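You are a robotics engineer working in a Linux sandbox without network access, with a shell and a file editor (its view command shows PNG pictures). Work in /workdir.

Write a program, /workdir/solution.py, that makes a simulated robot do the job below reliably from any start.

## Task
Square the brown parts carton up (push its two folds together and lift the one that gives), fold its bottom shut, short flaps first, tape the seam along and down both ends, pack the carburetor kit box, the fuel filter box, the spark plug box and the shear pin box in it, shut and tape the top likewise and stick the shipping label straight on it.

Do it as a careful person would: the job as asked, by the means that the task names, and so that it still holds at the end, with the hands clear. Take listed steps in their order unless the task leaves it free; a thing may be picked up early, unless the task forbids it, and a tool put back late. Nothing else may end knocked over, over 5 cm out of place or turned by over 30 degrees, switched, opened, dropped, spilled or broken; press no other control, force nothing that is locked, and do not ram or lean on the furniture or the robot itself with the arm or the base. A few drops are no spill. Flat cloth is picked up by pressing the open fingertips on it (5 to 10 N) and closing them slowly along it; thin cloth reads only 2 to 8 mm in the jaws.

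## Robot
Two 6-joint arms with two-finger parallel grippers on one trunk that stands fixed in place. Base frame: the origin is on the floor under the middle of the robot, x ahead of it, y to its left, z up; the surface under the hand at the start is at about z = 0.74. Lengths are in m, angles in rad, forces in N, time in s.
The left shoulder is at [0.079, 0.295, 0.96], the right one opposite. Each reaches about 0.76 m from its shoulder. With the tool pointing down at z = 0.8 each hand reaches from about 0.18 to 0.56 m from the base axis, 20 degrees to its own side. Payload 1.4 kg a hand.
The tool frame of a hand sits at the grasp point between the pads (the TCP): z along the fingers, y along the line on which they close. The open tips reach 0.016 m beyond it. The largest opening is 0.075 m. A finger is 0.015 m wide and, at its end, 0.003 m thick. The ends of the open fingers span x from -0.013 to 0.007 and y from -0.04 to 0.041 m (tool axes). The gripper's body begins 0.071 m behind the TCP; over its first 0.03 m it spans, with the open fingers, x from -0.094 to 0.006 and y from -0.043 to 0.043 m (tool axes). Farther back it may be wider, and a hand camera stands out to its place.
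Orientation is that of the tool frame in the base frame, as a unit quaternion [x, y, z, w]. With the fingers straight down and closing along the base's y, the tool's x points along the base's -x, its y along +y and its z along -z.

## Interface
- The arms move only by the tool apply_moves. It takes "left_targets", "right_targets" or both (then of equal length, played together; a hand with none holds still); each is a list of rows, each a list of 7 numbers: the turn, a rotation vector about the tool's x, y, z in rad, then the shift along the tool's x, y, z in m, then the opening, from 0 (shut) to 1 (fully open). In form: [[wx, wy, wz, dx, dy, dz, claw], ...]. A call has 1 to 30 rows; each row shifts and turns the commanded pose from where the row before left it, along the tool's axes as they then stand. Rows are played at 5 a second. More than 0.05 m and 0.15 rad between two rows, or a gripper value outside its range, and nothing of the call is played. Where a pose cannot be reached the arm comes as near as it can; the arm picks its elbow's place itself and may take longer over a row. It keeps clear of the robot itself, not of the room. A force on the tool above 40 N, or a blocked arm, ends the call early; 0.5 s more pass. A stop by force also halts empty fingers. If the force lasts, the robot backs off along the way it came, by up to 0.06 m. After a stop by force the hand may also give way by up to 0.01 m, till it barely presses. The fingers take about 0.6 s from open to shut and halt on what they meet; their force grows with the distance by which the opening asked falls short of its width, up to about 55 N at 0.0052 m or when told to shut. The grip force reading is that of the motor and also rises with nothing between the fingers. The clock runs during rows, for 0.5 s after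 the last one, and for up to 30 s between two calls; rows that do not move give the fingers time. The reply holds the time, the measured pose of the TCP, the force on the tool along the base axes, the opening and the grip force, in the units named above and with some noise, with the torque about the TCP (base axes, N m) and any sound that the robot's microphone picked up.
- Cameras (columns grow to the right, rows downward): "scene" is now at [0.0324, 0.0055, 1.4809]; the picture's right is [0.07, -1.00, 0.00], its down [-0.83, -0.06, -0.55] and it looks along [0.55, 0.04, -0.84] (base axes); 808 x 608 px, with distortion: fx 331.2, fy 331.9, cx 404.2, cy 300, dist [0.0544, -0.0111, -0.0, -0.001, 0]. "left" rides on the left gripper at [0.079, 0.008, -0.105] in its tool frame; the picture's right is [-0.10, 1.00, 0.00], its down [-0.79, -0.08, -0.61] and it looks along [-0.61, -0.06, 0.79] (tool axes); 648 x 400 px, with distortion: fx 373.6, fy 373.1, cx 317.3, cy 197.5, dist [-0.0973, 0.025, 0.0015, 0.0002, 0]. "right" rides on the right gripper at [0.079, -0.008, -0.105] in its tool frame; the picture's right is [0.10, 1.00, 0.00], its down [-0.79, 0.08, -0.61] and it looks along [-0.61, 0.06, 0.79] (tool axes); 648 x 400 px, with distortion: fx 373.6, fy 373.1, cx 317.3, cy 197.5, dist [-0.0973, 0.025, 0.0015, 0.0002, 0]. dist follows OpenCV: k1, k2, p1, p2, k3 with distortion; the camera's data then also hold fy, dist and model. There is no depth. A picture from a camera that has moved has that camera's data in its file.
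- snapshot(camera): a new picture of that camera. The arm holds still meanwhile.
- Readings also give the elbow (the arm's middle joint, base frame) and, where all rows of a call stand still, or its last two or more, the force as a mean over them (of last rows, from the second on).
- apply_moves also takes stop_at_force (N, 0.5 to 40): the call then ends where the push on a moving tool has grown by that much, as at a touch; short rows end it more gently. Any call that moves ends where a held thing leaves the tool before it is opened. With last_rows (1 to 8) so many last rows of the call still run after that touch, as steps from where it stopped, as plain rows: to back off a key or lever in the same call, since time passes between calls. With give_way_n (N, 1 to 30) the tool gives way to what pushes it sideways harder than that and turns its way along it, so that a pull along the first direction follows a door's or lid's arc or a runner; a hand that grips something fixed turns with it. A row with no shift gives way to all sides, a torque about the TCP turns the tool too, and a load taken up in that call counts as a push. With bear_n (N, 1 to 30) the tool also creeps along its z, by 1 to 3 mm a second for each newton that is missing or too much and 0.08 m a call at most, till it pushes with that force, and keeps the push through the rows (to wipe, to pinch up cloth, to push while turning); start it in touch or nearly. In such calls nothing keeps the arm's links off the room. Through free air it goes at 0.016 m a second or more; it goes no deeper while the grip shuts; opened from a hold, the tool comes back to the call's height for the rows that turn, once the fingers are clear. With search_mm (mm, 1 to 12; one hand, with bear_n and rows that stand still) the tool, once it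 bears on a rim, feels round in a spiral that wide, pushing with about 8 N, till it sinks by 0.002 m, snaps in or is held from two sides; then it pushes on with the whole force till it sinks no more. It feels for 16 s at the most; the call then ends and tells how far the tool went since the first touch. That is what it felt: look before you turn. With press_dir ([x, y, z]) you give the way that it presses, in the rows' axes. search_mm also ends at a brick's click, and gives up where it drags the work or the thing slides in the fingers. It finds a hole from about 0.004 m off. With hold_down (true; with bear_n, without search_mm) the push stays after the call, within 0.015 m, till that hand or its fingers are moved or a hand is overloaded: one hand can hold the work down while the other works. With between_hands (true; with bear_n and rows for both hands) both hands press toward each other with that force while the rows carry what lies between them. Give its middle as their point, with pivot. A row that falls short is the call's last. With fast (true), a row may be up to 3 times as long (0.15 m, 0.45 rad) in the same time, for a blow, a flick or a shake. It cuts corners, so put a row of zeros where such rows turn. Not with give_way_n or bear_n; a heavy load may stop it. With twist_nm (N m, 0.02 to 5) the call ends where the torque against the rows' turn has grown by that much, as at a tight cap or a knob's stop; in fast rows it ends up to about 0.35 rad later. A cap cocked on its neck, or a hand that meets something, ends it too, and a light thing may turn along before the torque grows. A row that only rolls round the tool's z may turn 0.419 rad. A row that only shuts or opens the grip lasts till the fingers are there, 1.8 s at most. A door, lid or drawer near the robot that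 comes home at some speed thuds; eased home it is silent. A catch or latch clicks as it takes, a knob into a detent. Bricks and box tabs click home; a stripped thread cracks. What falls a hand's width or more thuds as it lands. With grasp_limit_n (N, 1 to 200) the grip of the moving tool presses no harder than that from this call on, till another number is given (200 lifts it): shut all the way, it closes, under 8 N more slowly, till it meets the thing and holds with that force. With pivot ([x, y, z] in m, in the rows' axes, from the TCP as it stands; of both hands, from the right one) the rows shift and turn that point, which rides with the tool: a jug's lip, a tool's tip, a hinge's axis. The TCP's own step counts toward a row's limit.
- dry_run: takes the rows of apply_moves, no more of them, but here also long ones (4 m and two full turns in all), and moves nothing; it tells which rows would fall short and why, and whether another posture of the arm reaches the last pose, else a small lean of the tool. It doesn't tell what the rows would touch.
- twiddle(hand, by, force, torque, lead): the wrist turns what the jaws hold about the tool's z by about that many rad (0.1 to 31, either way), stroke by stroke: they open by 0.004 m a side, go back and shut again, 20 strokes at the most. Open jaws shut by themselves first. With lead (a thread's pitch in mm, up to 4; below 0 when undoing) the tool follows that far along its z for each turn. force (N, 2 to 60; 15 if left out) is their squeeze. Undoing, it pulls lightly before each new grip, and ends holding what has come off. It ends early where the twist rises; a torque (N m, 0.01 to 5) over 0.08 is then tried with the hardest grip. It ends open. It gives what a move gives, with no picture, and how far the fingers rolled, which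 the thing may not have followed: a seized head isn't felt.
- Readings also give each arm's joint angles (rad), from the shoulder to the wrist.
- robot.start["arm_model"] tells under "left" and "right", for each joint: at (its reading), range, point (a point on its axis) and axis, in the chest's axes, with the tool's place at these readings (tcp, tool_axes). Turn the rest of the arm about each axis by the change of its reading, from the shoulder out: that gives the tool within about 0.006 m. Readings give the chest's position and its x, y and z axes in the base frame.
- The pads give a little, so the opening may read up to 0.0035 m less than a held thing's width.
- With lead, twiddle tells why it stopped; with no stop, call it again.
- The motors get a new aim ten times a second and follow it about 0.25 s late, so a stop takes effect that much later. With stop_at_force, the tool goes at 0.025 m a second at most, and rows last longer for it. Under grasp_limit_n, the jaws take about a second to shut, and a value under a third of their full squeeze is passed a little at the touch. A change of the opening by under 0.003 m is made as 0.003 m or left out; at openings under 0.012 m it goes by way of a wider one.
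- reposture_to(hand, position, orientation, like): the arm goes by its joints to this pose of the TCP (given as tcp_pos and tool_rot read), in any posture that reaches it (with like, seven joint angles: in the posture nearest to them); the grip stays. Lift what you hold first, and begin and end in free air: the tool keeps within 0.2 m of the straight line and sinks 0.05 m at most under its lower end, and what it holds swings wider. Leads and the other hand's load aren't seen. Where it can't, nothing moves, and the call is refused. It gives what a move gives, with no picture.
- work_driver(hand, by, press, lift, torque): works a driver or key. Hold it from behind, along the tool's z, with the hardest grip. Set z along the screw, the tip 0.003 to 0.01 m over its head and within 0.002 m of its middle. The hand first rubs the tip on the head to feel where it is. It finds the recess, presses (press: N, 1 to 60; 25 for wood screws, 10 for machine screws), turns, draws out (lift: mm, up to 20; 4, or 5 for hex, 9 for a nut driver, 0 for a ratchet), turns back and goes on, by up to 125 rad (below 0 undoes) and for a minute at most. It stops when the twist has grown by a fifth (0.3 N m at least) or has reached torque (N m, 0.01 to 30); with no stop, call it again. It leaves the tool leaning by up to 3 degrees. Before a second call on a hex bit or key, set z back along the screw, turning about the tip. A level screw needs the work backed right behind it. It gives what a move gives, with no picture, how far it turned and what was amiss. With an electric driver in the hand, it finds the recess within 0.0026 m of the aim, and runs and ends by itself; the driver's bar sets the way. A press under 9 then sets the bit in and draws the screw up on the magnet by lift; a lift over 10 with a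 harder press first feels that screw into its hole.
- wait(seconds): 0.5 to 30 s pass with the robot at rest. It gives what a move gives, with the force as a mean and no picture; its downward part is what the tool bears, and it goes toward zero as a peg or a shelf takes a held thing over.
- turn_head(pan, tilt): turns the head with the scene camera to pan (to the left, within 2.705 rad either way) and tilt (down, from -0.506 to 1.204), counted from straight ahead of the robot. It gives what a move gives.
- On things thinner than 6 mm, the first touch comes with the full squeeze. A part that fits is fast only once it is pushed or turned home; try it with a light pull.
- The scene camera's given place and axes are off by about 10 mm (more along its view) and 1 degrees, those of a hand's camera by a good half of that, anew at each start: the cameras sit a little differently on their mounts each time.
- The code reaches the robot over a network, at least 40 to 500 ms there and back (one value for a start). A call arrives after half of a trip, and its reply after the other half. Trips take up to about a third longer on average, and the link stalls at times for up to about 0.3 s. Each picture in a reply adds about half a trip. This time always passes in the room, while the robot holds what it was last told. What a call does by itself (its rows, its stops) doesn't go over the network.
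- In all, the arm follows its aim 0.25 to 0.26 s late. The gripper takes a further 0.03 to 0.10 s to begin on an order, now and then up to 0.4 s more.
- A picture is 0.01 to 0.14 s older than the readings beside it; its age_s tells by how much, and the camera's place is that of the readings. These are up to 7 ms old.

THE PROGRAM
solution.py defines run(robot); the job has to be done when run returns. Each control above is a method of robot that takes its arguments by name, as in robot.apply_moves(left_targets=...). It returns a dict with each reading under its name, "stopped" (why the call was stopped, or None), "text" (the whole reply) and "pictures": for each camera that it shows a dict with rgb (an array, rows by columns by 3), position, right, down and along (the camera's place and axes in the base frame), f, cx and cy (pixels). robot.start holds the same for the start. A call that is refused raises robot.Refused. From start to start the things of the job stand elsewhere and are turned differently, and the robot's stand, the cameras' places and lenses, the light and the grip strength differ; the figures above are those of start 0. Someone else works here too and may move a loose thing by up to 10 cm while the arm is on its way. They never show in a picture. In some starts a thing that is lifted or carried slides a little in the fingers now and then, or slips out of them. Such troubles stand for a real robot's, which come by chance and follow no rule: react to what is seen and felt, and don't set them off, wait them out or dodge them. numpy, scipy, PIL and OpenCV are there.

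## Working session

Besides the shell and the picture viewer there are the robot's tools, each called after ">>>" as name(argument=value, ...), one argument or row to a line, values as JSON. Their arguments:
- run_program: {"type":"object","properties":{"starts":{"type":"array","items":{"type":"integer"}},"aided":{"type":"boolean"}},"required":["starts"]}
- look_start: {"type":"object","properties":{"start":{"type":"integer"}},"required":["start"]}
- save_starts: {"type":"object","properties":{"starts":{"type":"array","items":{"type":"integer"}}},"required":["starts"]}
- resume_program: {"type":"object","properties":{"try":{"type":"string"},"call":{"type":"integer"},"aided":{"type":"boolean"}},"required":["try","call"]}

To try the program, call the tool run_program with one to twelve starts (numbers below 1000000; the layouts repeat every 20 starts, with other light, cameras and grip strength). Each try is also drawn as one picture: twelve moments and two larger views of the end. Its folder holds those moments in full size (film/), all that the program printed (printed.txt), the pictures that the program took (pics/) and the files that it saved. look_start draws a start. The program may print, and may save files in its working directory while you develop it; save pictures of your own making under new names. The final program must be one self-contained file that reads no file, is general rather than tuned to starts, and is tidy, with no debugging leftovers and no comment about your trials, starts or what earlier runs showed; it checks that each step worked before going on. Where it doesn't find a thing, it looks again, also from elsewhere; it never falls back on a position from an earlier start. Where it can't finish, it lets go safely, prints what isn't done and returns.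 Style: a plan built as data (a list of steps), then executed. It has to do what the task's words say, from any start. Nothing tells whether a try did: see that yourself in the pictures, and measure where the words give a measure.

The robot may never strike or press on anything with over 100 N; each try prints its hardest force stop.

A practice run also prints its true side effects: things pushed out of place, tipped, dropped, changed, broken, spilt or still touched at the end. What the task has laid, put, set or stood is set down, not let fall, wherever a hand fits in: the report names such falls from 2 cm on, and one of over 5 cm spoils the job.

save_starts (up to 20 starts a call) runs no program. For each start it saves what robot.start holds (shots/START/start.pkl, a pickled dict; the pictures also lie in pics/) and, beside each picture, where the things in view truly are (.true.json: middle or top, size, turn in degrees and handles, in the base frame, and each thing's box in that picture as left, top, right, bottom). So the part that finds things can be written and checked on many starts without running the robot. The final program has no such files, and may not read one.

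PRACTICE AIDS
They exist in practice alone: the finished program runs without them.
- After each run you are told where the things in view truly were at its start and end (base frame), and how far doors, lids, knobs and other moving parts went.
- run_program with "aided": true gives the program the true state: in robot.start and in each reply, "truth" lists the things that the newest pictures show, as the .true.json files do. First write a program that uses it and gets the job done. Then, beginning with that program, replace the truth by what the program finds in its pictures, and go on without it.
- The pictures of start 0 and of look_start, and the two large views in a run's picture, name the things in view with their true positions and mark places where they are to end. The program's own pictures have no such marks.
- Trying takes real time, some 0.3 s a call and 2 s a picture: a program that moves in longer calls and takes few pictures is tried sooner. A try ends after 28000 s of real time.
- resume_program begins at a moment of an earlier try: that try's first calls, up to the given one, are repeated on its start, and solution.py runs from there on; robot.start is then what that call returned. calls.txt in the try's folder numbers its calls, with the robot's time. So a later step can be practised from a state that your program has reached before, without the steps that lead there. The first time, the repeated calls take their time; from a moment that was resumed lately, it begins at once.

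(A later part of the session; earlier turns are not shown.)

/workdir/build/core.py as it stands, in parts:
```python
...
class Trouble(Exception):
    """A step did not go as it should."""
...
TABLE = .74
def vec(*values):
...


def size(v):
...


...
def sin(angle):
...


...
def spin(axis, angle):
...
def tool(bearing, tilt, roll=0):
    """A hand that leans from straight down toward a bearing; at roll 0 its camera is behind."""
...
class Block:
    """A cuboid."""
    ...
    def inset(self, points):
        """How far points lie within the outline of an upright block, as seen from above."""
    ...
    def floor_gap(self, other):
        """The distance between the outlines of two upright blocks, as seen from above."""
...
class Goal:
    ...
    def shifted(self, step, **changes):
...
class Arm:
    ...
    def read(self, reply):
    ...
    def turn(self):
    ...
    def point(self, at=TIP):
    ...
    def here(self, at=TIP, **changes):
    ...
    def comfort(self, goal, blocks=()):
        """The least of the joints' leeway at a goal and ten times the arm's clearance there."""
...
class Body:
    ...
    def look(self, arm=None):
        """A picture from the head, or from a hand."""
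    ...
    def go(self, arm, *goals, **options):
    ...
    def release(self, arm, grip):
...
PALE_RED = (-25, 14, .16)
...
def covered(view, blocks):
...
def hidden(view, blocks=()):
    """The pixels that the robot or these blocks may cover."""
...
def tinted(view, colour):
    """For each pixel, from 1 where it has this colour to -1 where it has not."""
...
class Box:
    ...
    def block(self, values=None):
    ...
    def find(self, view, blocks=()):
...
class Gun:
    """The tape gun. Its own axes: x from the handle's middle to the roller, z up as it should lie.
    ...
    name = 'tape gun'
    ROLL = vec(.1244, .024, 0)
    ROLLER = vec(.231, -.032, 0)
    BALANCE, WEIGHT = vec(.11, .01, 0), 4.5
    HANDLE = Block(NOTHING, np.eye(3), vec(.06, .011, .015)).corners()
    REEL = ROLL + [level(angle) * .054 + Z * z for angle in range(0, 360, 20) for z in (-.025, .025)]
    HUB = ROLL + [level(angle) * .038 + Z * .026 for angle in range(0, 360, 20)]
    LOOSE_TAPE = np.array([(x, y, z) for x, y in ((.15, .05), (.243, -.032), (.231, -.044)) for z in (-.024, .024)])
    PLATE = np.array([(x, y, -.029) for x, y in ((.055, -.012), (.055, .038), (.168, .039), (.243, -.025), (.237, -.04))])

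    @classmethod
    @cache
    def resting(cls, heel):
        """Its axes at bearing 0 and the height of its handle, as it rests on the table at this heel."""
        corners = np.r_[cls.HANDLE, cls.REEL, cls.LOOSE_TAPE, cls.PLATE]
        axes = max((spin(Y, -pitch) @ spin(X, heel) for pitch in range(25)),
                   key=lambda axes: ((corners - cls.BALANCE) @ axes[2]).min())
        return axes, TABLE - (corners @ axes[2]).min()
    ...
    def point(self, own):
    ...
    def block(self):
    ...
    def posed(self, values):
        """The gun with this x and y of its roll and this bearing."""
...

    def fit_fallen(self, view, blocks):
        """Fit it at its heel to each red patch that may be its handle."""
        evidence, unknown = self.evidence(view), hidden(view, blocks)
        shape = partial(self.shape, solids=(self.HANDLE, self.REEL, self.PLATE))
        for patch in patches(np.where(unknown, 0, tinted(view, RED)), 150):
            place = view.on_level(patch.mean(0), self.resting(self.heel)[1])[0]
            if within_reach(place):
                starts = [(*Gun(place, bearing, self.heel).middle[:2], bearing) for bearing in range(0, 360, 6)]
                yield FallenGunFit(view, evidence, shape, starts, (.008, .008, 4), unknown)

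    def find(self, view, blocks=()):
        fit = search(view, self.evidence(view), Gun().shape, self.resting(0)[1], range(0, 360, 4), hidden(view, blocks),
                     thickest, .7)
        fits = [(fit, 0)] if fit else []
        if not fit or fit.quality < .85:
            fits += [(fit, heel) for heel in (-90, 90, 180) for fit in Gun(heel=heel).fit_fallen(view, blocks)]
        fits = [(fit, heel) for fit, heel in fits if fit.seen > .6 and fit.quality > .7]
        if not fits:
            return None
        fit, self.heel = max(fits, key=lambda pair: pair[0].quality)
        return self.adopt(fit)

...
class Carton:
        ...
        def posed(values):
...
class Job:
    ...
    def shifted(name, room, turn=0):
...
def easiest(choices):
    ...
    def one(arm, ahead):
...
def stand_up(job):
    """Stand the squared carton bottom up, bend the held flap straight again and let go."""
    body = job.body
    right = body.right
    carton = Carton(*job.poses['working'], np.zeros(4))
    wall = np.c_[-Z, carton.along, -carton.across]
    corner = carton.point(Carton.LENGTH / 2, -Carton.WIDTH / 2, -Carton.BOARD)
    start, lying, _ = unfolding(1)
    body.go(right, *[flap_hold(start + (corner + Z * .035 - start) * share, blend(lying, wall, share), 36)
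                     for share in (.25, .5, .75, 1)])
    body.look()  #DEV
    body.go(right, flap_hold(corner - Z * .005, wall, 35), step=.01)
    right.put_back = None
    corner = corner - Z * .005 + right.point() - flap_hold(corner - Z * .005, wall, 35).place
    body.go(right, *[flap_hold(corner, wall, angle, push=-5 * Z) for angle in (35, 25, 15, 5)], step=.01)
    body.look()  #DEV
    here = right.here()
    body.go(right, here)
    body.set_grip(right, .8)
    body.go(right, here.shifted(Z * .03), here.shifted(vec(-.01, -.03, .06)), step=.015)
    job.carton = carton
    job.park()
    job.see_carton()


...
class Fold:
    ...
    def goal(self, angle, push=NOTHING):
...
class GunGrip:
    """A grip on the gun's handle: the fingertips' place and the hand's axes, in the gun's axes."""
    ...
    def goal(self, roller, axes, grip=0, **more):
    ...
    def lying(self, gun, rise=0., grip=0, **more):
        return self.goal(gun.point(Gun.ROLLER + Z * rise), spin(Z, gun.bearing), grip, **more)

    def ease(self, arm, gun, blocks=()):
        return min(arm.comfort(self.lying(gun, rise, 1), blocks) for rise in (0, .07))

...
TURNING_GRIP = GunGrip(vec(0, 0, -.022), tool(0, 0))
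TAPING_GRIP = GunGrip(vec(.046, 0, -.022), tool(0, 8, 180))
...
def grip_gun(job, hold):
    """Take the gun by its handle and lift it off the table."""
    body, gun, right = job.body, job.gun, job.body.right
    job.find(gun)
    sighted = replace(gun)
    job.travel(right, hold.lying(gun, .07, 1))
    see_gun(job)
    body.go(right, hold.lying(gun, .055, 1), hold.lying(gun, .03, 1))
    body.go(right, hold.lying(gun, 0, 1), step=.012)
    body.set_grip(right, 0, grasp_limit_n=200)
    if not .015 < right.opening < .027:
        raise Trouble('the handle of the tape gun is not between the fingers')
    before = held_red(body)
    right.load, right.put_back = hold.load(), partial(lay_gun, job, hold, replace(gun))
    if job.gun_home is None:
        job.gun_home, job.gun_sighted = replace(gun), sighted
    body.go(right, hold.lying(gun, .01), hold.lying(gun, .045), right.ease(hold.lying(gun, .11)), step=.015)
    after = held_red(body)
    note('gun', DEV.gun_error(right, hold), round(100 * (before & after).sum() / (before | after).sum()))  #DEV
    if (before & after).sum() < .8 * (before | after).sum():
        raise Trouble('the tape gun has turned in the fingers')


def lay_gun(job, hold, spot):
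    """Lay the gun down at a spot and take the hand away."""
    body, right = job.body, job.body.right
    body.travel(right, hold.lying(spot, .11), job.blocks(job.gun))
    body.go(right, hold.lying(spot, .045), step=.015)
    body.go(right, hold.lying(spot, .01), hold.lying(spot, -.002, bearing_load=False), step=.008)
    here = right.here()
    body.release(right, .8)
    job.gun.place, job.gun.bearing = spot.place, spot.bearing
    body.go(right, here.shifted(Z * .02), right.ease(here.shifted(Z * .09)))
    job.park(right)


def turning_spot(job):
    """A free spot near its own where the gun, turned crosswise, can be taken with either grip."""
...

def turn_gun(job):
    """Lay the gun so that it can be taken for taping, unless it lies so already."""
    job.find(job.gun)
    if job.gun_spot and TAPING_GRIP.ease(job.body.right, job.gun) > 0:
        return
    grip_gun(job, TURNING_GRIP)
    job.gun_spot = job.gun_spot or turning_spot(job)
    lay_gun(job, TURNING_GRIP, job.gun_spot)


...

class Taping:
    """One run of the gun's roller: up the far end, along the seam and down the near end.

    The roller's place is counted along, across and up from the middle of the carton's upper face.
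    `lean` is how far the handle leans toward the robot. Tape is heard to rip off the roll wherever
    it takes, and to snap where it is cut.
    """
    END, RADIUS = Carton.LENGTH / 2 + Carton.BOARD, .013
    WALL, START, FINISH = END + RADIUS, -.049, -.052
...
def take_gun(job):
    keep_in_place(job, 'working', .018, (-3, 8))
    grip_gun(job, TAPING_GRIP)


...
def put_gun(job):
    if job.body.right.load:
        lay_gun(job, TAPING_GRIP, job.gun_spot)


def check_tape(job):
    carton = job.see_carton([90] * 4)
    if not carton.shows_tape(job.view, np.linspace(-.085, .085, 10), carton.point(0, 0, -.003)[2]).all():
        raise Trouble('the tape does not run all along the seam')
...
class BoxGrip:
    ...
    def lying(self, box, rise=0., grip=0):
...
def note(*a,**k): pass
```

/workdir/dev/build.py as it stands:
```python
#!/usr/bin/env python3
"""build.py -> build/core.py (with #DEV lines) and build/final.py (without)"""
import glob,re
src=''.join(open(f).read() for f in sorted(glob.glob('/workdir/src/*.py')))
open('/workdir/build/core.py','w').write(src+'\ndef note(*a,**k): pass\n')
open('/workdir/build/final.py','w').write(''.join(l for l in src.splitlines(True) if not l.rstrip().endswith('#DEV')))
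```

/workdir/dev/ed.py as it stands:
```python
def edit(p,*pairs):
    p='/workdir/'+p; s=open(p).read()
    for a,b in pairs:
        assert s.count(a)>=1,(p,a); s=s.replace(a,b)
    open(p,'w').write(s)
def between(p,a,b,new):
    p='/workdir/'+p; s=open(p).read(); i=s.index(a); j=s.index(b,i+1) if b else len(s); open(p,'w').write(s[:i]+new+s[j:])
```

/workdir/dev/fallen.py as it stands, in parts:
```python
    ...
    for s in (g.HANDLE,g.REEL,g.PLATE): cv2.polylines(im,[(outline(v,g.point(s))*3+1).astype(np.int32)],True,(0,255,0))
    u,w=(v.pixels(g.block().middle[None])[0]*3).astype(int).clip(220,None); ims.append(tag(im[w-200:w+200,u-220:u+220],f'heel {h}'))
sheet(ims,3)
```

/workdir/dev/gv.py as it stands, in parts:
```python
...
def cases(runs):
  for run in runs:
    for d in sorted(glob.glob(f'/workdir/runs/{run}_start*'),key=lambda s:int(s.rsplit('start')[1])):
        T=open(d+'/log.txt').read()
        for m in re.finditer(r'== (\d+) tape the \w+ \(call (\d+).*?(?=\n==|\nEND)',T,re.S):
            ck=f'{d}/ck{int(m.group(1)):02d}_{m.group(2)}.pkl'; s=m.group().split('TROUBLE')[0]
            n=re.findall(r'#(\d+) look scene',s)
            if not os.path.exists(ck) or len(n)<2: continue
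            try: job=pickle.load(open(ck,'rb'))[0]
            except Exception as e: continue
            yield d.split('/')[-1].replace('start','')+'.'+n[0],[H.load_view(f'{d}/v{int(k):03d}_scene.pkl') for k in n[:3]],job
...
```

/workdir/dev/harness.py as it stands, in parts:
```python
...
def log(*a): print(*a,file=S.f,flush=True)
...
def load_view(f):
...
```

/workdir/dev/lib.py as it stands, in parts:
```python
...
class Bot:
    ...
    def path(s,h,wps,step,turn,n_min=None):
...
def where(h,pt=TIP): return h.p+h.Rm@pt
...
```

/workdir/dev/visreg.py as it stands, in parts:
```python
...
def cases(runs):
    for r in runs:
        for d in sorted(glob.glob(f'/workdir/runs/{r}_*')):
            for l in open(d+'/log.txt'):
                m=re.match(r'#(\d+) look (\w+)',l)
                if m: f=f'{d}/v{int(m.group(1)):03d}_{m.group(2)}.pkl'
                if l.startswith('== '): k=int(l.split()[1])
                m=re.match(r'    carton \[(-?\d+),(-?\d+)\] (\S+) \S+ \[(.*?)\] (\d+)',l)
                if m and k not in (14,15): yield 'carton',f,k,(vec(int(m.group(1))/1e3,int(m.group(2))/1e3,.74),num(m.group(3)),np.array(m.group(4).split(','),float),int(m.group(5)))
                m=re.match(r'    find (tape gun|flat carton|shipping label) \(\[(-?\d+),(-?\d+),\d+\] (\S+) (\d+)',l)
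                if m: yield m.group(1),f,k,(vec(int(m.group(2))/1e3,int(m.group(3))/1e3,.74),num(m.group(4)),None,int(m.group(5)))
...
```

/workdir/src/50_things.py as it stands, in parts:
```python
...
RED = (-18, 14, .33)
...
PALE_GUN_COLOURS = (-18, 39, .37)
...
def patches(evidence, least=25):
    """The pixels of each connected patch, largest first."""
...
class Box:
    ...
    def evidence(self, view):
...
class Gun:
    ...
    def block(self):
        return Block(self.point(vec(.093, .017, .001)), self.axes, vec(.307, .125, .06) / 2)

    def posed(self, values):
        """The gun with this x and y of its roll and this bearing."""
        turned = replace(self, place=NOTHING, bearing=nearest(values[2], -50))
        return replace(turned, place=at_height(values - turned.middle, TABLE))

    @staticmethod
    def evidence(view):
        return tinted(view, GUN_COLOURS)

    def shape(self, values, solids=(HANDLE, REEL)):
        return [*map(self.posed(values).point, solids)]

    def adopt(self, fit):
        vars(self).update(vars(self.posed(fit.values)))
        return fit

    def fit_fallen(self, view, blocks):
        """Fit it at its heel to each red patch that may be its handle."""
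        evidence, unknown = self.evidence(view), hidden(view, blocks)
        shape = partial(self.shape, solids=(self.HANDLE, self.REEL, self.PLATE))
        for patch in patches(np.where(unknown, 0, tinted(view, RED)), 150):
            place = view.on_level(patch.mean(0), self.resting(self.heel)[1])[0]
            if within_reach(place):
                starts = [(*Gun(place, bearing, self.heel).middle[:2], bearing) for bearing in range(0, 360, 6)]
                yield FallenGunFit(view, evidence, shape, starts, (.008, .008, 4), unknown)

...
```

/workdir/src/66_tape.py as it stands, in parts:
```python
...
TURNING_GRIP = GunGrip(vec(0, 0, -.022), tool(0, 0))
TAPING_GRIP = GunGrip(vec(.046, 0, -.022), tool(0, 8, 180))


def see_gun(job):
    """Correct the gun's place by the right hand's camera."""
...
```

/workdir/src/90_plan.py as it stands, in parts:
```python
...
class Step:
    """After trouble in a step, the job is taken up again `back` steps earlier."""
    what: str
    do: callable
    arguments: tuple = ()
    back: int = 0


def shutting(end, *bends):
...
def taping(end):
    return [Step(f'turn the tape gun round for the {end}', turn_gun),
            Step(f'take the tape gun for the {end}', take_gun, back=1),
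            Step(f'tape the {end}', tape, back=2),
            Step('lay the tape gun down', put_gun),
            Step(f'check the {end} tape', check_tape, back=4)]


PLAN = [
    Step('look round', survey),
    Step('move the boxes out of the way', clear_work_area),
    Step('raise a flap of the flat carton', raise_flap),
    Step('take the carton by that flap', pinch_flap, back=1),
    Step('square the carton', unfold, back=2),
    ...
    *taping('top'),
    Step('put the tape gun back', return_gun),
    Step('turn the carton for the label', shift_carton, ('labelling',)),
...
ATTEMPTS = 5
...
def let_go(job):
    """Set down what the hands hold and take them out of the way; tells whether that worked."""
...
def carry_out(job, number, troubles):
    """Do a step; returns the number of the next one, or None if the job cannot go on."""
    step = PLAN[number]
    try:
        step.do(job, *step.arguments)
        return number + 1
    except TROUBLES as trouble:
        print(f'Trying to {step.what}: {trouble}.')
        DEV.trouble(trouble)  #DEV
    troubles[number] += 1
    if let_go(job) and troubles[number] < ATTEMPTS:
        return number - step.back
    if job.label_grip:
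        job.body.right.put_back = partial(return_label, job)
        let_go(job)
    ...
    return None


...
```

View /workdir/pics/a.png

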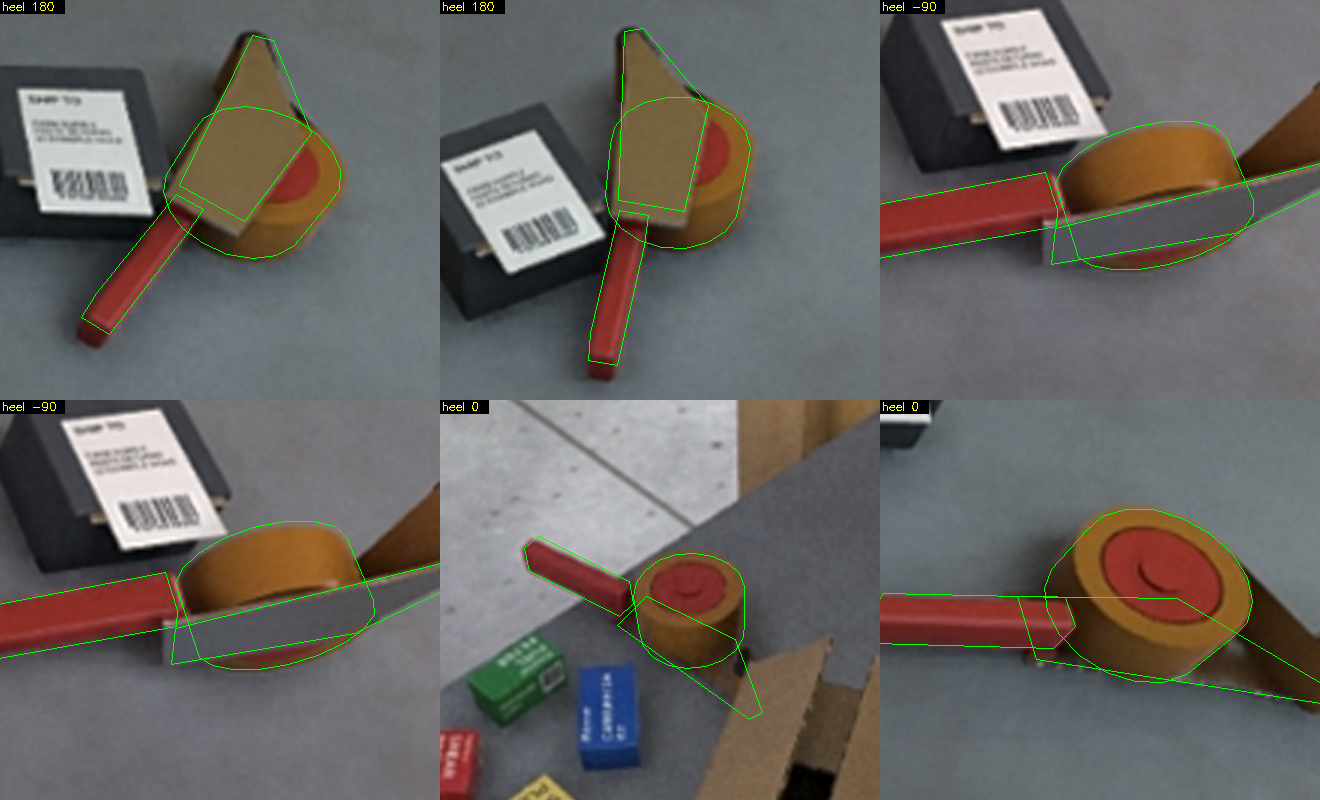

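```bash
cd /workdir; dev/py <<'E'
from ed import *
edit('src/50_things.py',
("""    PLATE = np.array([(x, y, -.029) for x, y in ((.055, -.012), (.055, .038), (.168, .039), (.243, -.025), (.237, -.04))])
""","""    PLATE = np.c_[[(.05, -.015), (.05, .043), (.17, .043), (.245, -.025), (.237, -.042)], np.full(5, -.029)]
"""),
("""        fits = [(fit, 0)] if fit else []
        if not fit or fit.quality < .85:
            fits += [(fit, heel) for heel in (-90, 90, 180) for fit in Gun(heel=heel).fit_fallen(view, blocks)]
        fits = [(fit, heel) for fit, heel in fits if fit.seen > .6 and fit.quality > .7]
""","""        fits = [(fit, 0)] if fit else []
        if not fit or not Gun().posed(fit.values).shows_hub(view, blocks):
            fits += [(fit, heel) for heel in (-90, 90, 180) for fit in Gun(heel=heel).fit_fallen(view, blocks)]
        fits = [(fit, heel) for fit, heel in fits if fit.seen > .6 and fit.quality > .7]
"""),
("""    def fit_fallen(self, view, blocks):
""","""    def shows_hub(self, view, blocks):
        \"\"\"Whether the red hub fills its place, as it does only if the gun lies as it should.\"\"\"
        hub = covered(view, [Block(self.point(self.ROLL + Z * .026), self.axes, vec(.025, .025, 0))])
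        red = tinted(view, PALE_RED)[hub & ~hidden(view, blocks)] > 0
        note('hub', int(red.sum()), len(red))  #DEV
        return red.sum() >= .8 * len(red)

    def fit_fallen(self, view, blocks):
"""))
edit('src/66_tape.py',
("return self.goal(gun.point(Gun.ROLLER + Z * rise), spin(Z, gun.bearing), grip, **more)","return self.goal(gun.point(Gun.ROLLER) + Z * rise, gun.axes, grip, **more)"),
("""    job.find(gun)
    sighted = replace(gun)""","""    sighted = replace(gun)"""),
("if not .015 < right.opening < .027:","if not .015 < right.opening < .027 + .008 * abs(sin(gun.heel)):"),
("""    body.release(right, .8)
    job.gun.place, job.gun.bearing = spot.place, spot.bearing
    body.go(right, here.shifted(Z * .02), right.ease(here.shifted(Z * .09)))
""","""    out = here.shifted(-here.turn[:, 2] * .05)
    body.release(right, .62 if spot.heel else .8)
    job.gun = replace(spot)
    body.go(right, out, right.ease(out.shifted(Z * .04)), step=.02)
"""),
("""    here = right.here()
    out""","""    here = right.here()
    body.look()  #DEV
    out"""))
between('src/66_tape.py','def turn_gun(job):','class Taping:','''def overhand_grips(job, gun):
    """The grips from above on a gun that lies like this, each with its ease."""
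    level_axes = Gun.resting(gun.heel)[0].T
    tip = .02 * X - level_axes[:, 2] * min(.022, gun.point(.02 * X)[2] - TABLE - .006)
    blocks = job.blocks(job.gun) + [Block(gun.middle, gun.axes, vec(.04, .05, .025))]
    holds = [GunGrip(tip, level_axes @ tool(0, *way)) for way in ((0, 0), (20, 0), (40, 0), (10, 180), (25, 180))]
    return [(min(.2, hold.ease(job.body.right, gun, blocks)), hold) for hold in holds]


def righting(job):
    """A grip on the fallen gun, and a pose from which it sinks onto the side that is next toward the right one."""
    right, blocks, holds = job.body.right, job.blocks(job.gun), overhand_grips(job, job.gun)
    heel, settled = {-90: (-30, 0), 90: (35, 0), 180: (-104, -90)}[job.gun.heel]
    best = -1, None, None
    for x, y, bearing in product(np.arange(.22, .55, .04), np.arange(-.55, -.12, .04), range(-180, 180, 15)):
        spot, after = Gun(vec(x, y), bearing, heel), Gun(vec(x, y), bearing, settled)
        room = min(job.table.inset(spot.point(np.array([-.06 * X, Gun.ROLL]))) - .03,
                   *(replace(spot, heel=0).block().floor_gap(block) - .02 for block in blocks))
        for ease, hold in holds:
            ease = min(ease, 10 * room)
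            ease = min(ease, hold.ease(right, spot, blocks, .62)) if ease > best[0] else ease
            ease = min(ease, easiest(overhand_grips(job, after))[0]) if ease > best[0] else ease
            best = easiest([best, (ease, hold, spot)])
    note('righting', job.gun.heel, best[0], best[2].place, best[2].bearing, [round(ease, 2) for ease, _ in holds])  #DEV
    if best[0] < -.05:
        raise Trouble('the fallen tape gun cannot be righted')
    return best[1:]


def find_gun(job):
    """Find the gun; if it has fallen onto an edge or its other side, right it."""
    for _ in range(4):
        job.find(job.gun)
        if not job.gun.heel:
            return
        hold, spot = righting(job)
        grip_gun(job, hold)
        lay_gun(job, hold, spot)
    raise Trouble('the tape gun does not come to lie as it should')


def carry_gun(job, spot):
    """Bring the gun to a spot; with the usual grip, unless it lies where another is much easier."""
    right, blocks = job.body.right, job.blocks(job.gun)
    holds = [(TURNING_GRIP.ease(right, job.gun, blocks) + .15, TURNING_GRIP), *overhand_grips(job, job.gun)]
    _, hold = easiest((min(ease, hold.ease(right, spot) + .15, .15), hold) for ease, hold in holds)
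    grip_gun(job, hold)
    lay_gun(job, hold, spot)


def turn_gun(job):
    """Lay the gun so that it can be taken for taping, unless it lies so already."""
    find_gun(job)
    if job.gun_spot is None:
        grip_gun(job, TURNING_GRIP)
        job.gun_spot = turning_spot(job)
        lay_gun(job, TURNING_GRIP, job.gun_spot)
    elif size(job.gun.middle - job.gun_spot.middle) > .05 or TAPING_GRIP.ease(job.body.right, job.gun) < 0:
        carry_gun(job, job.gun_spot)


def return_gun(job):
    find_gun(job)
    carry_gun(job, job.gun_home)
    job.find(job.gun)
    now, before = job.gun, job.gun_sighted
    if now.heel or size(now.block().middle - before.block().middle) > .032 or abs(now.bearing - before.bearing) > 15:
        raise Trouble('the tape gun is not back in its place')


''')
edit('src/66_tape.py',
("""    def ease(self, arm, gun, blocks=()):
        return min(arm.comfort(self.lying(gun, rise, 1), blocks) for rise in (0, .07))""","""    def ease(self, arm, gun, blocks=(), grip=1):
        return min(arm.comfort(self.lying(gun, rise, grip), blocks) for rise in (0, .07))"""),
("""(-3, 8))
    grip_gun(job, TAPING_GRIP)""","""(-3, 8))
    find_gun(job)
    grip_gun(job, TAPING_GRIP)"""),
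("""        lay_gun(job, TAPING_GRIP, job.gun_spot)


def check""","""        lay_gun(job, TAPING_GRIP, job.gun_spot)
    else:       # it has slipped from the fingers
        turn_gun(job)


def check"""))
E
python3 dev/build.py; cat > /tmp/a.py <<'E'
import glob,random,pickle,time
from rawview import *
import core
out=[]
core.note=lambda *a:out.append(a)
fs=[]
for d in sorted(glob.glob('runs/11[0258]_*')):
    L=open(d+'/log.txt').read().split('\n'); last=None; c=[]
    for l in L:
        if 'look scene' in l: last=int(l.split()[0][1:])
        if 'find tape gun (' in l: c.append(f'{d}/v{last:03d}_scene.pkl')
    random.seed(1); fs+=random.sample(c,min(3,len(c)))
print(len(fs)); sh=[]
for f in fs:
    v=H.load_view(f); out.clear(); g=Gun(); fit=g.find(v)
    s=out[0][1]/max(1,out[0][2]) if out else -1; sh.append(round(s,2))
    if not fit or g.heel or s<.85: print(f,fit and round(fit.quality,2),g.heel,out)
print(sorted(sh)[:30])
E
time dev/py /tmp/a.py
```

```text
101
[0.95, 0.95, 0.95, 0.95, 0.96, 0.96, 0.96, 0.97, 0.97, 0.97, 0.97, 0.97, 0.97, 0.97, 0.97, 0.97, 0.97, 0.97, 0.97, 0.98, 0.98, 0.98, 0.98, 0.98, 0.98, 0.98, 0.98, 0.98, 0.98, 0.98]
real	0m11.323s
user	0m11.676s
sys	0m0.335s
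```

```bash
cd /workdir; dev/py <<'E'
from ed import *
edit('src/66_tape.py',
("heel, settled = {-90: (-30, 0), 90: (35, 0), 180: (-104, -90)}[job.gun.heel]","heel, settled = RIGHTING[job.gun.heel]"),
("""TAPING_GRIP = GunGrip(vec(.046, 0, -.022), tool(0, 8, 180))
""","""TAPING_GRIP = GunGrip(vec(.046, 0, -.022), tool(0, 8, 180))
# For each heel of a fallen gun: the heel at which it is let go, and the one to which it then sinks.
RIGHTING = {-90: (-30, 0), 90: (35, 0), 180: (-104, -90)}
"""))
edit('src/90_plan.py',
('''    """After trouble in a step, the job is taken up again `back` steps earlier."""''','''    """After trouble in a step, the job is taken up again `back` steps earlier.

    If a step cannot be done, the job ends there, unless the later steps do not need it.
    """'''),
("""    back: int = 0
""","""    back: int = 0
    needed: bool = True
"""),
("Step('lay the tape gun down', put_gun),","Step('lay the tape gun down', put_gun, needed=False),"),
("Step('put the tape gun back', return_gun),","Step('put the tape gun back', return_gun, needed=False),"),
("""    if let_go(job) and troubles[number] < ATTEMPTS:
        return number - step.back
""","""    if let_go(job):
        if troubles[number] < ATTEMPTS:
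            return number - step.back
        if not step.needed:
            print(f'Not done: {step.what}.')
            return number + 1
"""))
E
python3 dev/build.py; python3 dev/lint.py
cat > dev/upset.py <<'E'
"""practice only: put the gun on an edge or its other side, so that righting can be tried"""
import harness as H, core as C
def upset(job,heel,settled):
    job.find(job.gun); now=job.gun.heel; old=dict(C.RIGHTING); C.RIGHTING[now]=(heel,settled)
    try: hold,spot=C.righting(job)
    finally: C.RIGHTING.clear(); C.RIGHTING.update(old)
    C.grip_gun(job,hold); C.lay_gun(job,hold,spot); job.body.look()
S=C.Step
def plan(): return [C.PLAN[0],C.PLAN[8],S('upset gun -90',upset,(-76,-90)),S('right gun',C.turn_gun),S('upset gun +90',upset,(76,90)),S('right gun',C.turn_gun),
  S('upset gun -90',upset,(-76,-90)),S('upset gun 180',upset,(-150,180)),S('right gun',C.turn_gun),C.PLAN[29]]
E
cat > solution.py <<'E'
import sys; sys.path.insert(0,'/workdir/dev')
import harness as H, upset
def run(robot): H.run(robot,plan=upset.plan(),strict=True)
E
```

```text
(no output)
```

>>> run_program(
  starts=[148,153],
  aided=true,
)

```text
start 148: the program ran to its end; ended at 213 s after 117 calls; force stops 0; side effects: none; picture: runs/120_start148/film.png
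truly, at the start (base frame, m): brown parts carton middle [0.43, 0.015, 0.742], turned -90.0 degrees; carburetor kit box middle [0.516, 0.378, 0.757], turned -5.0 degrees; brown parts carton inside top [0.383, 0.015, 0.818], turned -90.0 degrees; fuel filter box middle [0.53, 0.284, 0.761], turned -42.0 degrees; spark plug box middle [0.313, 0.286, 0.753], turned 172.0 degrees; shear pin box middle [0.327, 0.404, 0.755], turned -26.0 degrees; shipping label middle [0.6, -0.305, 0.815], turned -90.0 degrees; brown parts carton front bottom flap middle [0.339, 0.015, 0.742], turned to 0.0 degrees (shut 90.0, open 0.0); brown parts carton left bottom flap middle [0.343, 0.045, 0.748], turned to 0.0 degrees (shut 90.0, open 0.0); brown parts carton back bottom flap middle [0.339, -0.135, 0.751], turned to 0.0 degrees (shut 90.0, open 0.0); brown parts carton left wall middle [0.43, 0.045, 0.748], turned to 2.0 degrees (shut 90.0, open 0.0); brown parts carton back wall middle [0.43, -0.135, 0.751], turned to 178.0 degrees (shut 90.0, open 0.0); brown parts carton left top flap middle [0.517, 0.045, 0.748], turned to 0.0 degrees (shut 90.0, open 0.0); brown parts carton front top flap middle [0.521, 0.015, 0.742], turned to 0.0 degrees (shut 90.0, open 0.0); brown parts carton back top flap middle [0.521, -0.135, 0.751], turned to 0.0 degrees (shut 90.0, open 0.0)
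truly, at the end (base frame, m): shipping label middle [0.6, -0.305, 0.815], turned -90.0 degrees; red tape gun middle [0.418, -0.597, 0.789], turned -26.0 degrees
truly, parts that move: brown parts carton front bottom flap turns from 90 (shut) to 0 (open) degrees: 0 at the start, 0 to 0 on the way, 0 at the end; brown parts carton left bottom flap turns from 90 (shut) to 0 (open) degrees: 0 at the start, 0 to 0 on the way, 0 at the end; brown parts carton back bottom flap turns from 90 (shut) to 0 (open) degrees: 0 at the start, 0 to 0 on the way, 0 at the end; brown parts carton left wall turns from 90 (shut) to 0 (open) degrees: 2 at the start, 2 to 2 on the way, 2 at the end; brown parts carton back wall turns from 90 (shut) to 0 (open) degrees: 178 at the start, 178 to 178 on the way, 178 at the end; brown parts carton left top flap turns from 90 (shut) to 0 (open) degrees: 0 at the start, 0 to 0 on the way, 0 at the end; brown parts carton front top flap turns from 90 (shut) to 0 (open) degrees: 0 at the start, 0 to 0 on the way, 0 at the end; brown parts carton back top flap turns from 90 (shut) to 0 (open) degrees: 0 at the start, 0 to 0 on the way, 0 at the end

start 153: the program ran to its end; ended at 202 s after 117 calls; force stops 0; side effects: none; picture: runs/120_start153/film.png
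truly, at the start (base frame, m): brown parts carton middle [0.38, 0.065, 0.742], turned -90.0 degrees; carburetor kit box middle [0.384, 0.374, 0.757], turned -177.0 degrees; brown parts carton inside top [0.333, 0.065, 0.818], turned -90.0 degrees; fuel filter box middle [0.339, 0.259, 0.761], turned -61.0 degrees; spark plug box middle [0.286, 0.465, 0.753], turned 158.0 degrees; shear pin box middle [0.547, 0.32, 0.755], turned -17.0 degrees; shipping label middle [0.55, -0.255, 0.815], turned -90.0 degrees; brown parts carton back bottom flap middle [0.289, -0.085, 0.751], turned to 0.0 degrees (shut 90.0, open 0.0); brown parts carton front bottom flap middle [0.289, 0.065, 0.742], turned to 0.0 degrees (shut 90.0, open 0.0); brown parts carton back wall middle [0.38, -0.085, 0.751], turned to 178.0 degrees (shut 90.0, open 0.0); brown parts carton left bottom flap middle [0.293, 0.095, 0.748], turned to 0.0 degrees (shut 90.0, open 0.0); brown parts carton left wall middle [0.38, 0.095, 0.748], turned to 2.0 degrees (shut 90.0, open 0.0); brown parts carton back top flap middle [0.471, -0.085, 0.751], turned to 0.0 degrees (shut 90.0, open 0.0); brown parts carton front top flap middle [0.471, 0.065, 0.742], turned to 0.0 degrees (shut 90.0, open 0.0); brown parts carton left top flap middle [0.467, 0.095, 0.748], turned to 0.0 degrees (shut 90.0, open 0.0); label feeder middle [0.576, -0.255, 0.777], turned -90.0 degrees
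truly, at the end (base frame, m): shipping label middle [0.55, -0.255, 0.815], turned -90.0 degrees; red tape gun middle [0.36, -0.595, 0.789], turned -29.0 degrees
truly, parts that move: brown parts carton back bottom flap turns from 90 (shut) to 0 (open) degrees: 0 at the start, 0 to 0 on the way, 0 at the end; brown parts carton front bottom flap turns from 90 (shut) to 0 (open) degrees: 0 at the start, 0 to 0 on the way, 0 at the end; brown parts carton back wall turns from 90 (shut) to 0 (open) degrees: 178 at the start, 178 to 178 on the way, 178 at the end; brown parts carton left bottom flap turns from 90 (shut) to 0 (open) degrees: 0 at the start, 0 to 0 on the way, 0 at the end; brown parts carton left wall turns from 90 (shut) to 0 (open) degrees: 2 at the start, 2 to 2 on the way, 2 at the end; brown parts carton back top flap turns from 90 (shut) to 0 (open) degrees: 0 at the start, 0 to 0 on the way, 0 at the end; brown parts carton front top flap turns from 90 (shut) to 0 (open) degrees: 0 at the start, 0 to 0 on the way, 0 at the end; brown parts carton left top flap turns from 90 (shut) to 0 (open) degrees: 0 at the start, 0 to 0 on the way, 0 at the end
```

```bash
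cd /workdir; sed -n '/^== 2/,$p' runs/120_start148/log.txt | cut -c1-150; tail -5 runs/120_start153/log.txt | cut -c1-200; python3 dev/views.py 3 1.4 480,200,808,480 $(ls runs/120_start148/v*scene.pkl | tail -6) $(ls runs/120_start148/v*right.pkl | tail -3)
```

```text
== 2 upset gun -90 (call 81, t 141)
#82 look scene | 
    hub 447 469
    find tape gun ([412,-336,740] -83.0 80 100)
    righting 0 70m [340,-550] -30 (70m 200m 200m 200m 200m)
#83 R 416,-359,822 e1,-3,5 o75   | 
#84 wait   | 
#85 look right | lw2
    gun seen [4,2,0] 1.3 89 0
#86 R 421,-360,783 e2,-1,5 o75   | lw2
#87 R 420,-360,753 e2,-1,5 o75   | lw2
#88 R 416,-360,751 e-2,-1,3 o22   | lw2
#89 look right | lw2
#90 R 413,-361,850 e-12,4,-17 o22   | lw2
#91 look right | lw2
    gun [2,8,-1] 98
#92 R 350,-579,889 e-4,6,-17 o22   | 
#93 R 351,-580,826 e-5,6,-15 o22   | 
#94 R 347,-579,779 e0,0,4 o22   | 
#95 look scene | 
#96 R 349,-579,778 e1,-1,3 o47   | 
#97 R 365,-537,825 e-4,-3,-5 o47   | 
#98 R 259,-502,1028 e0,-2,-1 o75   | 
#99 look scene | 
#100 wait   | 
== 3 right gun (call 100, t 175)
#101 look scene | 
    hub 0 283
    find tape gun None
#102 turn_head   | 
#103 look scene | 
    hub 0 153
    find tape gun None
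#104 turn_head   | 
#105 look scene | 
    find tape gun None
#106 turn_head   | 
#107 R 568,-2,1137 e-2,-2,-3 o75   | lw2
#108 look scene | lw2
#109 R 264,-503,1030 e3,-3,0 o75   | 
    find tape gun None
#110 turn_head   | 
#111 L 565,3,1139 e-4,4,-3 o75   | lw2
#112 look scene | lw2
#113 L 261,500,1030 e2,0,0 o75   | 
    find tape gun None
#114 turn_head   | 
  print: Trying to right gun: the tape gun is not to be seen.
TROUBLE 3 Trouble('the tape gun is not to be seen')
  @ find:1368 < find_gun:2067 < turn_gun:2087 < carry_out:2980
#115 look scene | 
FAIL 3 RuntimeError('stop at trouble')
  @ trouble:123 < carry_out:2984 < run:153
#116 look scene | 
#117 turn_head   | 
END FAIL 3 RuntimeError('stop at trouble') t 212 real 222
FAIL 3 RuntimeError('stop at trouble')
  @ trouble:123 < carry_out:2984 < run:153
#116 look scene | 
#117 turn_head   | 
END FAIL 3 RuntimeError('stop at trouble') t 202 real 210
```

View /workdir/pics/a.png

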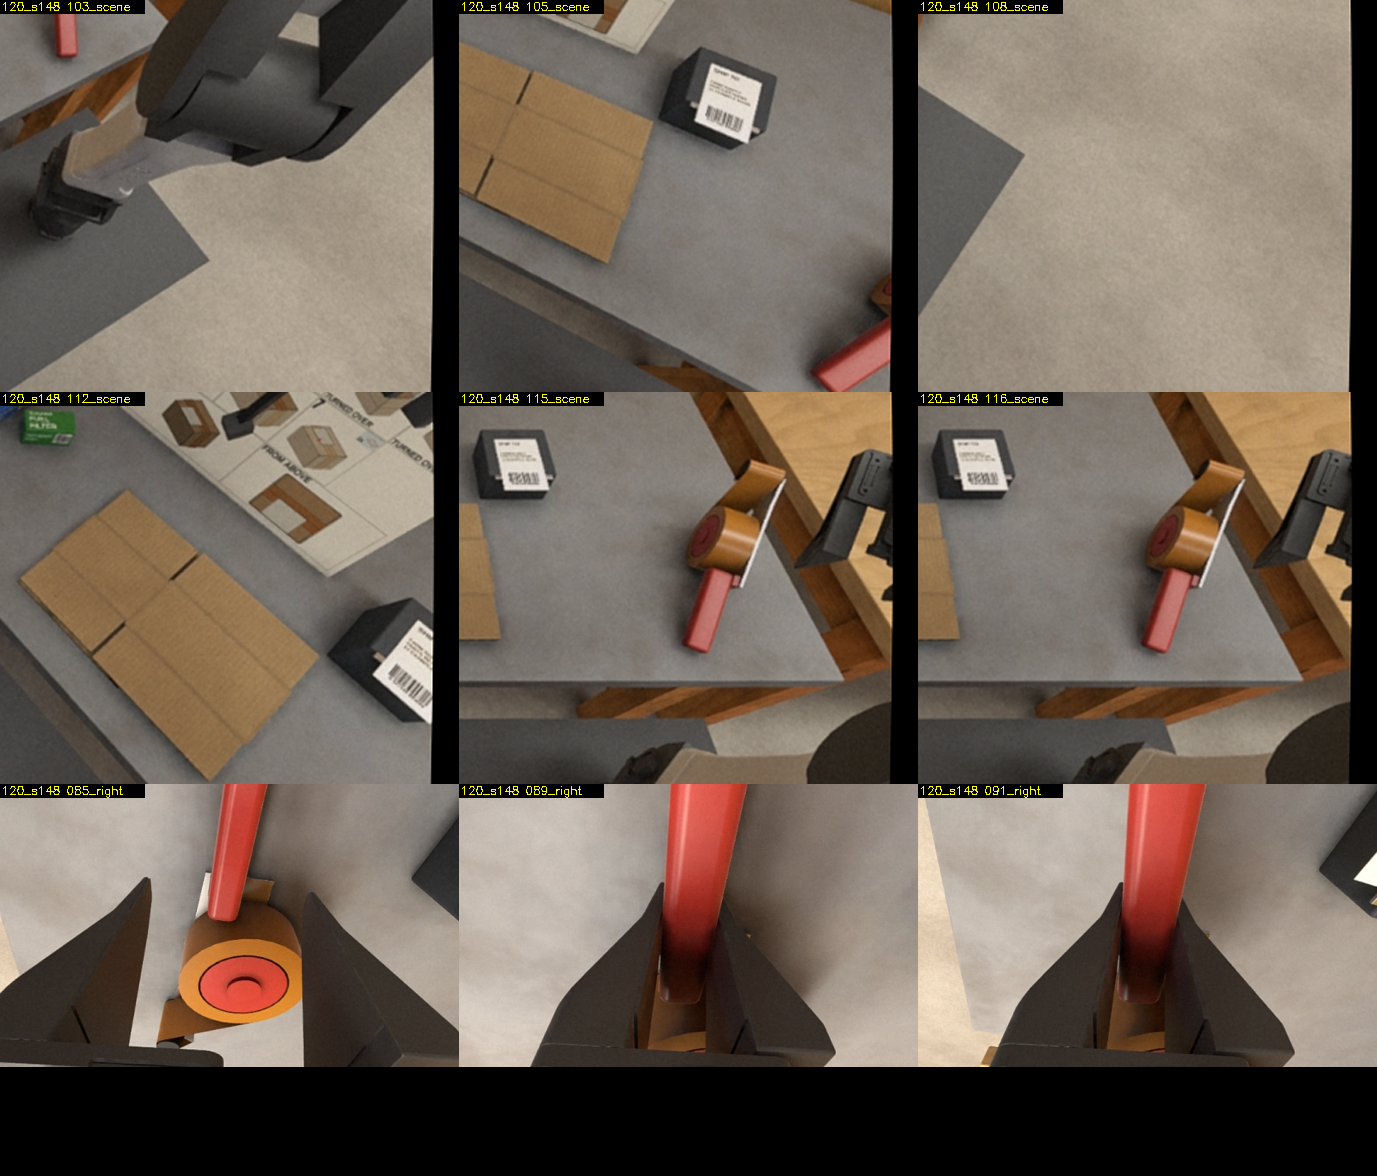

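```bash
cd /workdir; sed -i 's/^ims=\[\]/ims=[]\nimport core; core.note=lambda *a:None/' dev/fallen.py; sed -i 's/u,w=(v.pixels(g.block().middle\[None\])\[0\]\*3)/E=cv2.resize((g.fallen_evidence(v)>0).astype(np.uint8),None,fx=3,fy=3); im[cv2.dilate(E,None)>E]=(0,0,255)\n    u,w=(v.pixels(g.block().middle[None])[0]*3)/' dev/fallen.py; dev/py <<'E'
from ed import *
edit('src/50_things.py',
("""        evidence, unknown = self.evidence(view), hidden(view, blocks)
        shape = partial(self.shape, solids=(self.HANDLE, self.REEL, self.PLATE))
        for patch in patches(np.where(unknown, 0, tinted(view, RED)), 150):""","""        evidence, unknown = self.fallen_evidence(view), hidden(view, blocks)
        shape = partial(self.shape, solids=(self.HANDLE, self.REEL, self.PLATE))
        for patch in patches(np.where(unknown, 0, tinted(view, PALE_RED)), 150):"""),
("""    def fit_fallen(self""","""    @staticmethod
    def fallen_evidence(view):
        return np.maximum(tinted(view, PALE_RED), tinted(view, PALE_GUN_COLOURS))

    def fit_fallen(self"""))
E
python3 dev/build.py; dev/py dev/fallen.py runs/119_start149/pics/797_scene runs/119_start149/pics/799_scene runs/096_start10/v381_scene.pkl runs/120_start148/v101_scene.pkl runs/120_start148/v103_scene.pkl runs/120_start153/v101_scene.pkl
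```

```text
119_start149/pics/797_scene 0.5s heel 180 q0.73 [ 0.56  -0.413] -42 {-90: '0.89-0.23 s1794', 90: '0.88-0.23 s1863', 180: '0.97-0.25 s1486', 0: '0.68-0.18 s1727'}
119_start149/pics/799_scene 0.3s heel 180 q0.73 [ 0.553 -0.409] -42 {-90: '0.89-0.22 s1623', 90: '0.87-0.21 s1740', 180: '0.98-0.25 s1354', 0: '0.68-0.19 s1805'}
096_start10/v381_scene.pkl 0.4s heel -90 q0.90 [ 0.465 -0.331] -89 {-90: '0.93-0.02 s2397', 90: '0.67-0.12 s1193', 180: '0.76-0.13 s1011', 0: '0.58-0.11 s529'}
120_start148/v101_scene.pkl 0.7s heel -90 q0.81 [ 0.335 -0.542] -26 {-90: '0.93-0.12 s2912', 90: '0.89-0.25 s2254', 180: '0.64-0.12 s441', 0: '0.96-0.09 s1955'}
120_start148/v103_scene.pkl 0.7s heel -90 q0.81 [ 0.337 -0.537] -27 {-90: '0.93-0.12 s2010', 90: '0.91-0.22 s1641', 180: '0.62-0.12 s460', 0: '0.89-0.04 s884'}
120_start153/v101_scene.pkl 0.6s heel -90 q0.73 [ 0.295 -0.537] -28 {-90: '0.95-0.22 s4664', 90: '0.91-0.34 s3590', 180: '0.97-0.51 s2750', 0: '0.85-0.50 s2942'}
```

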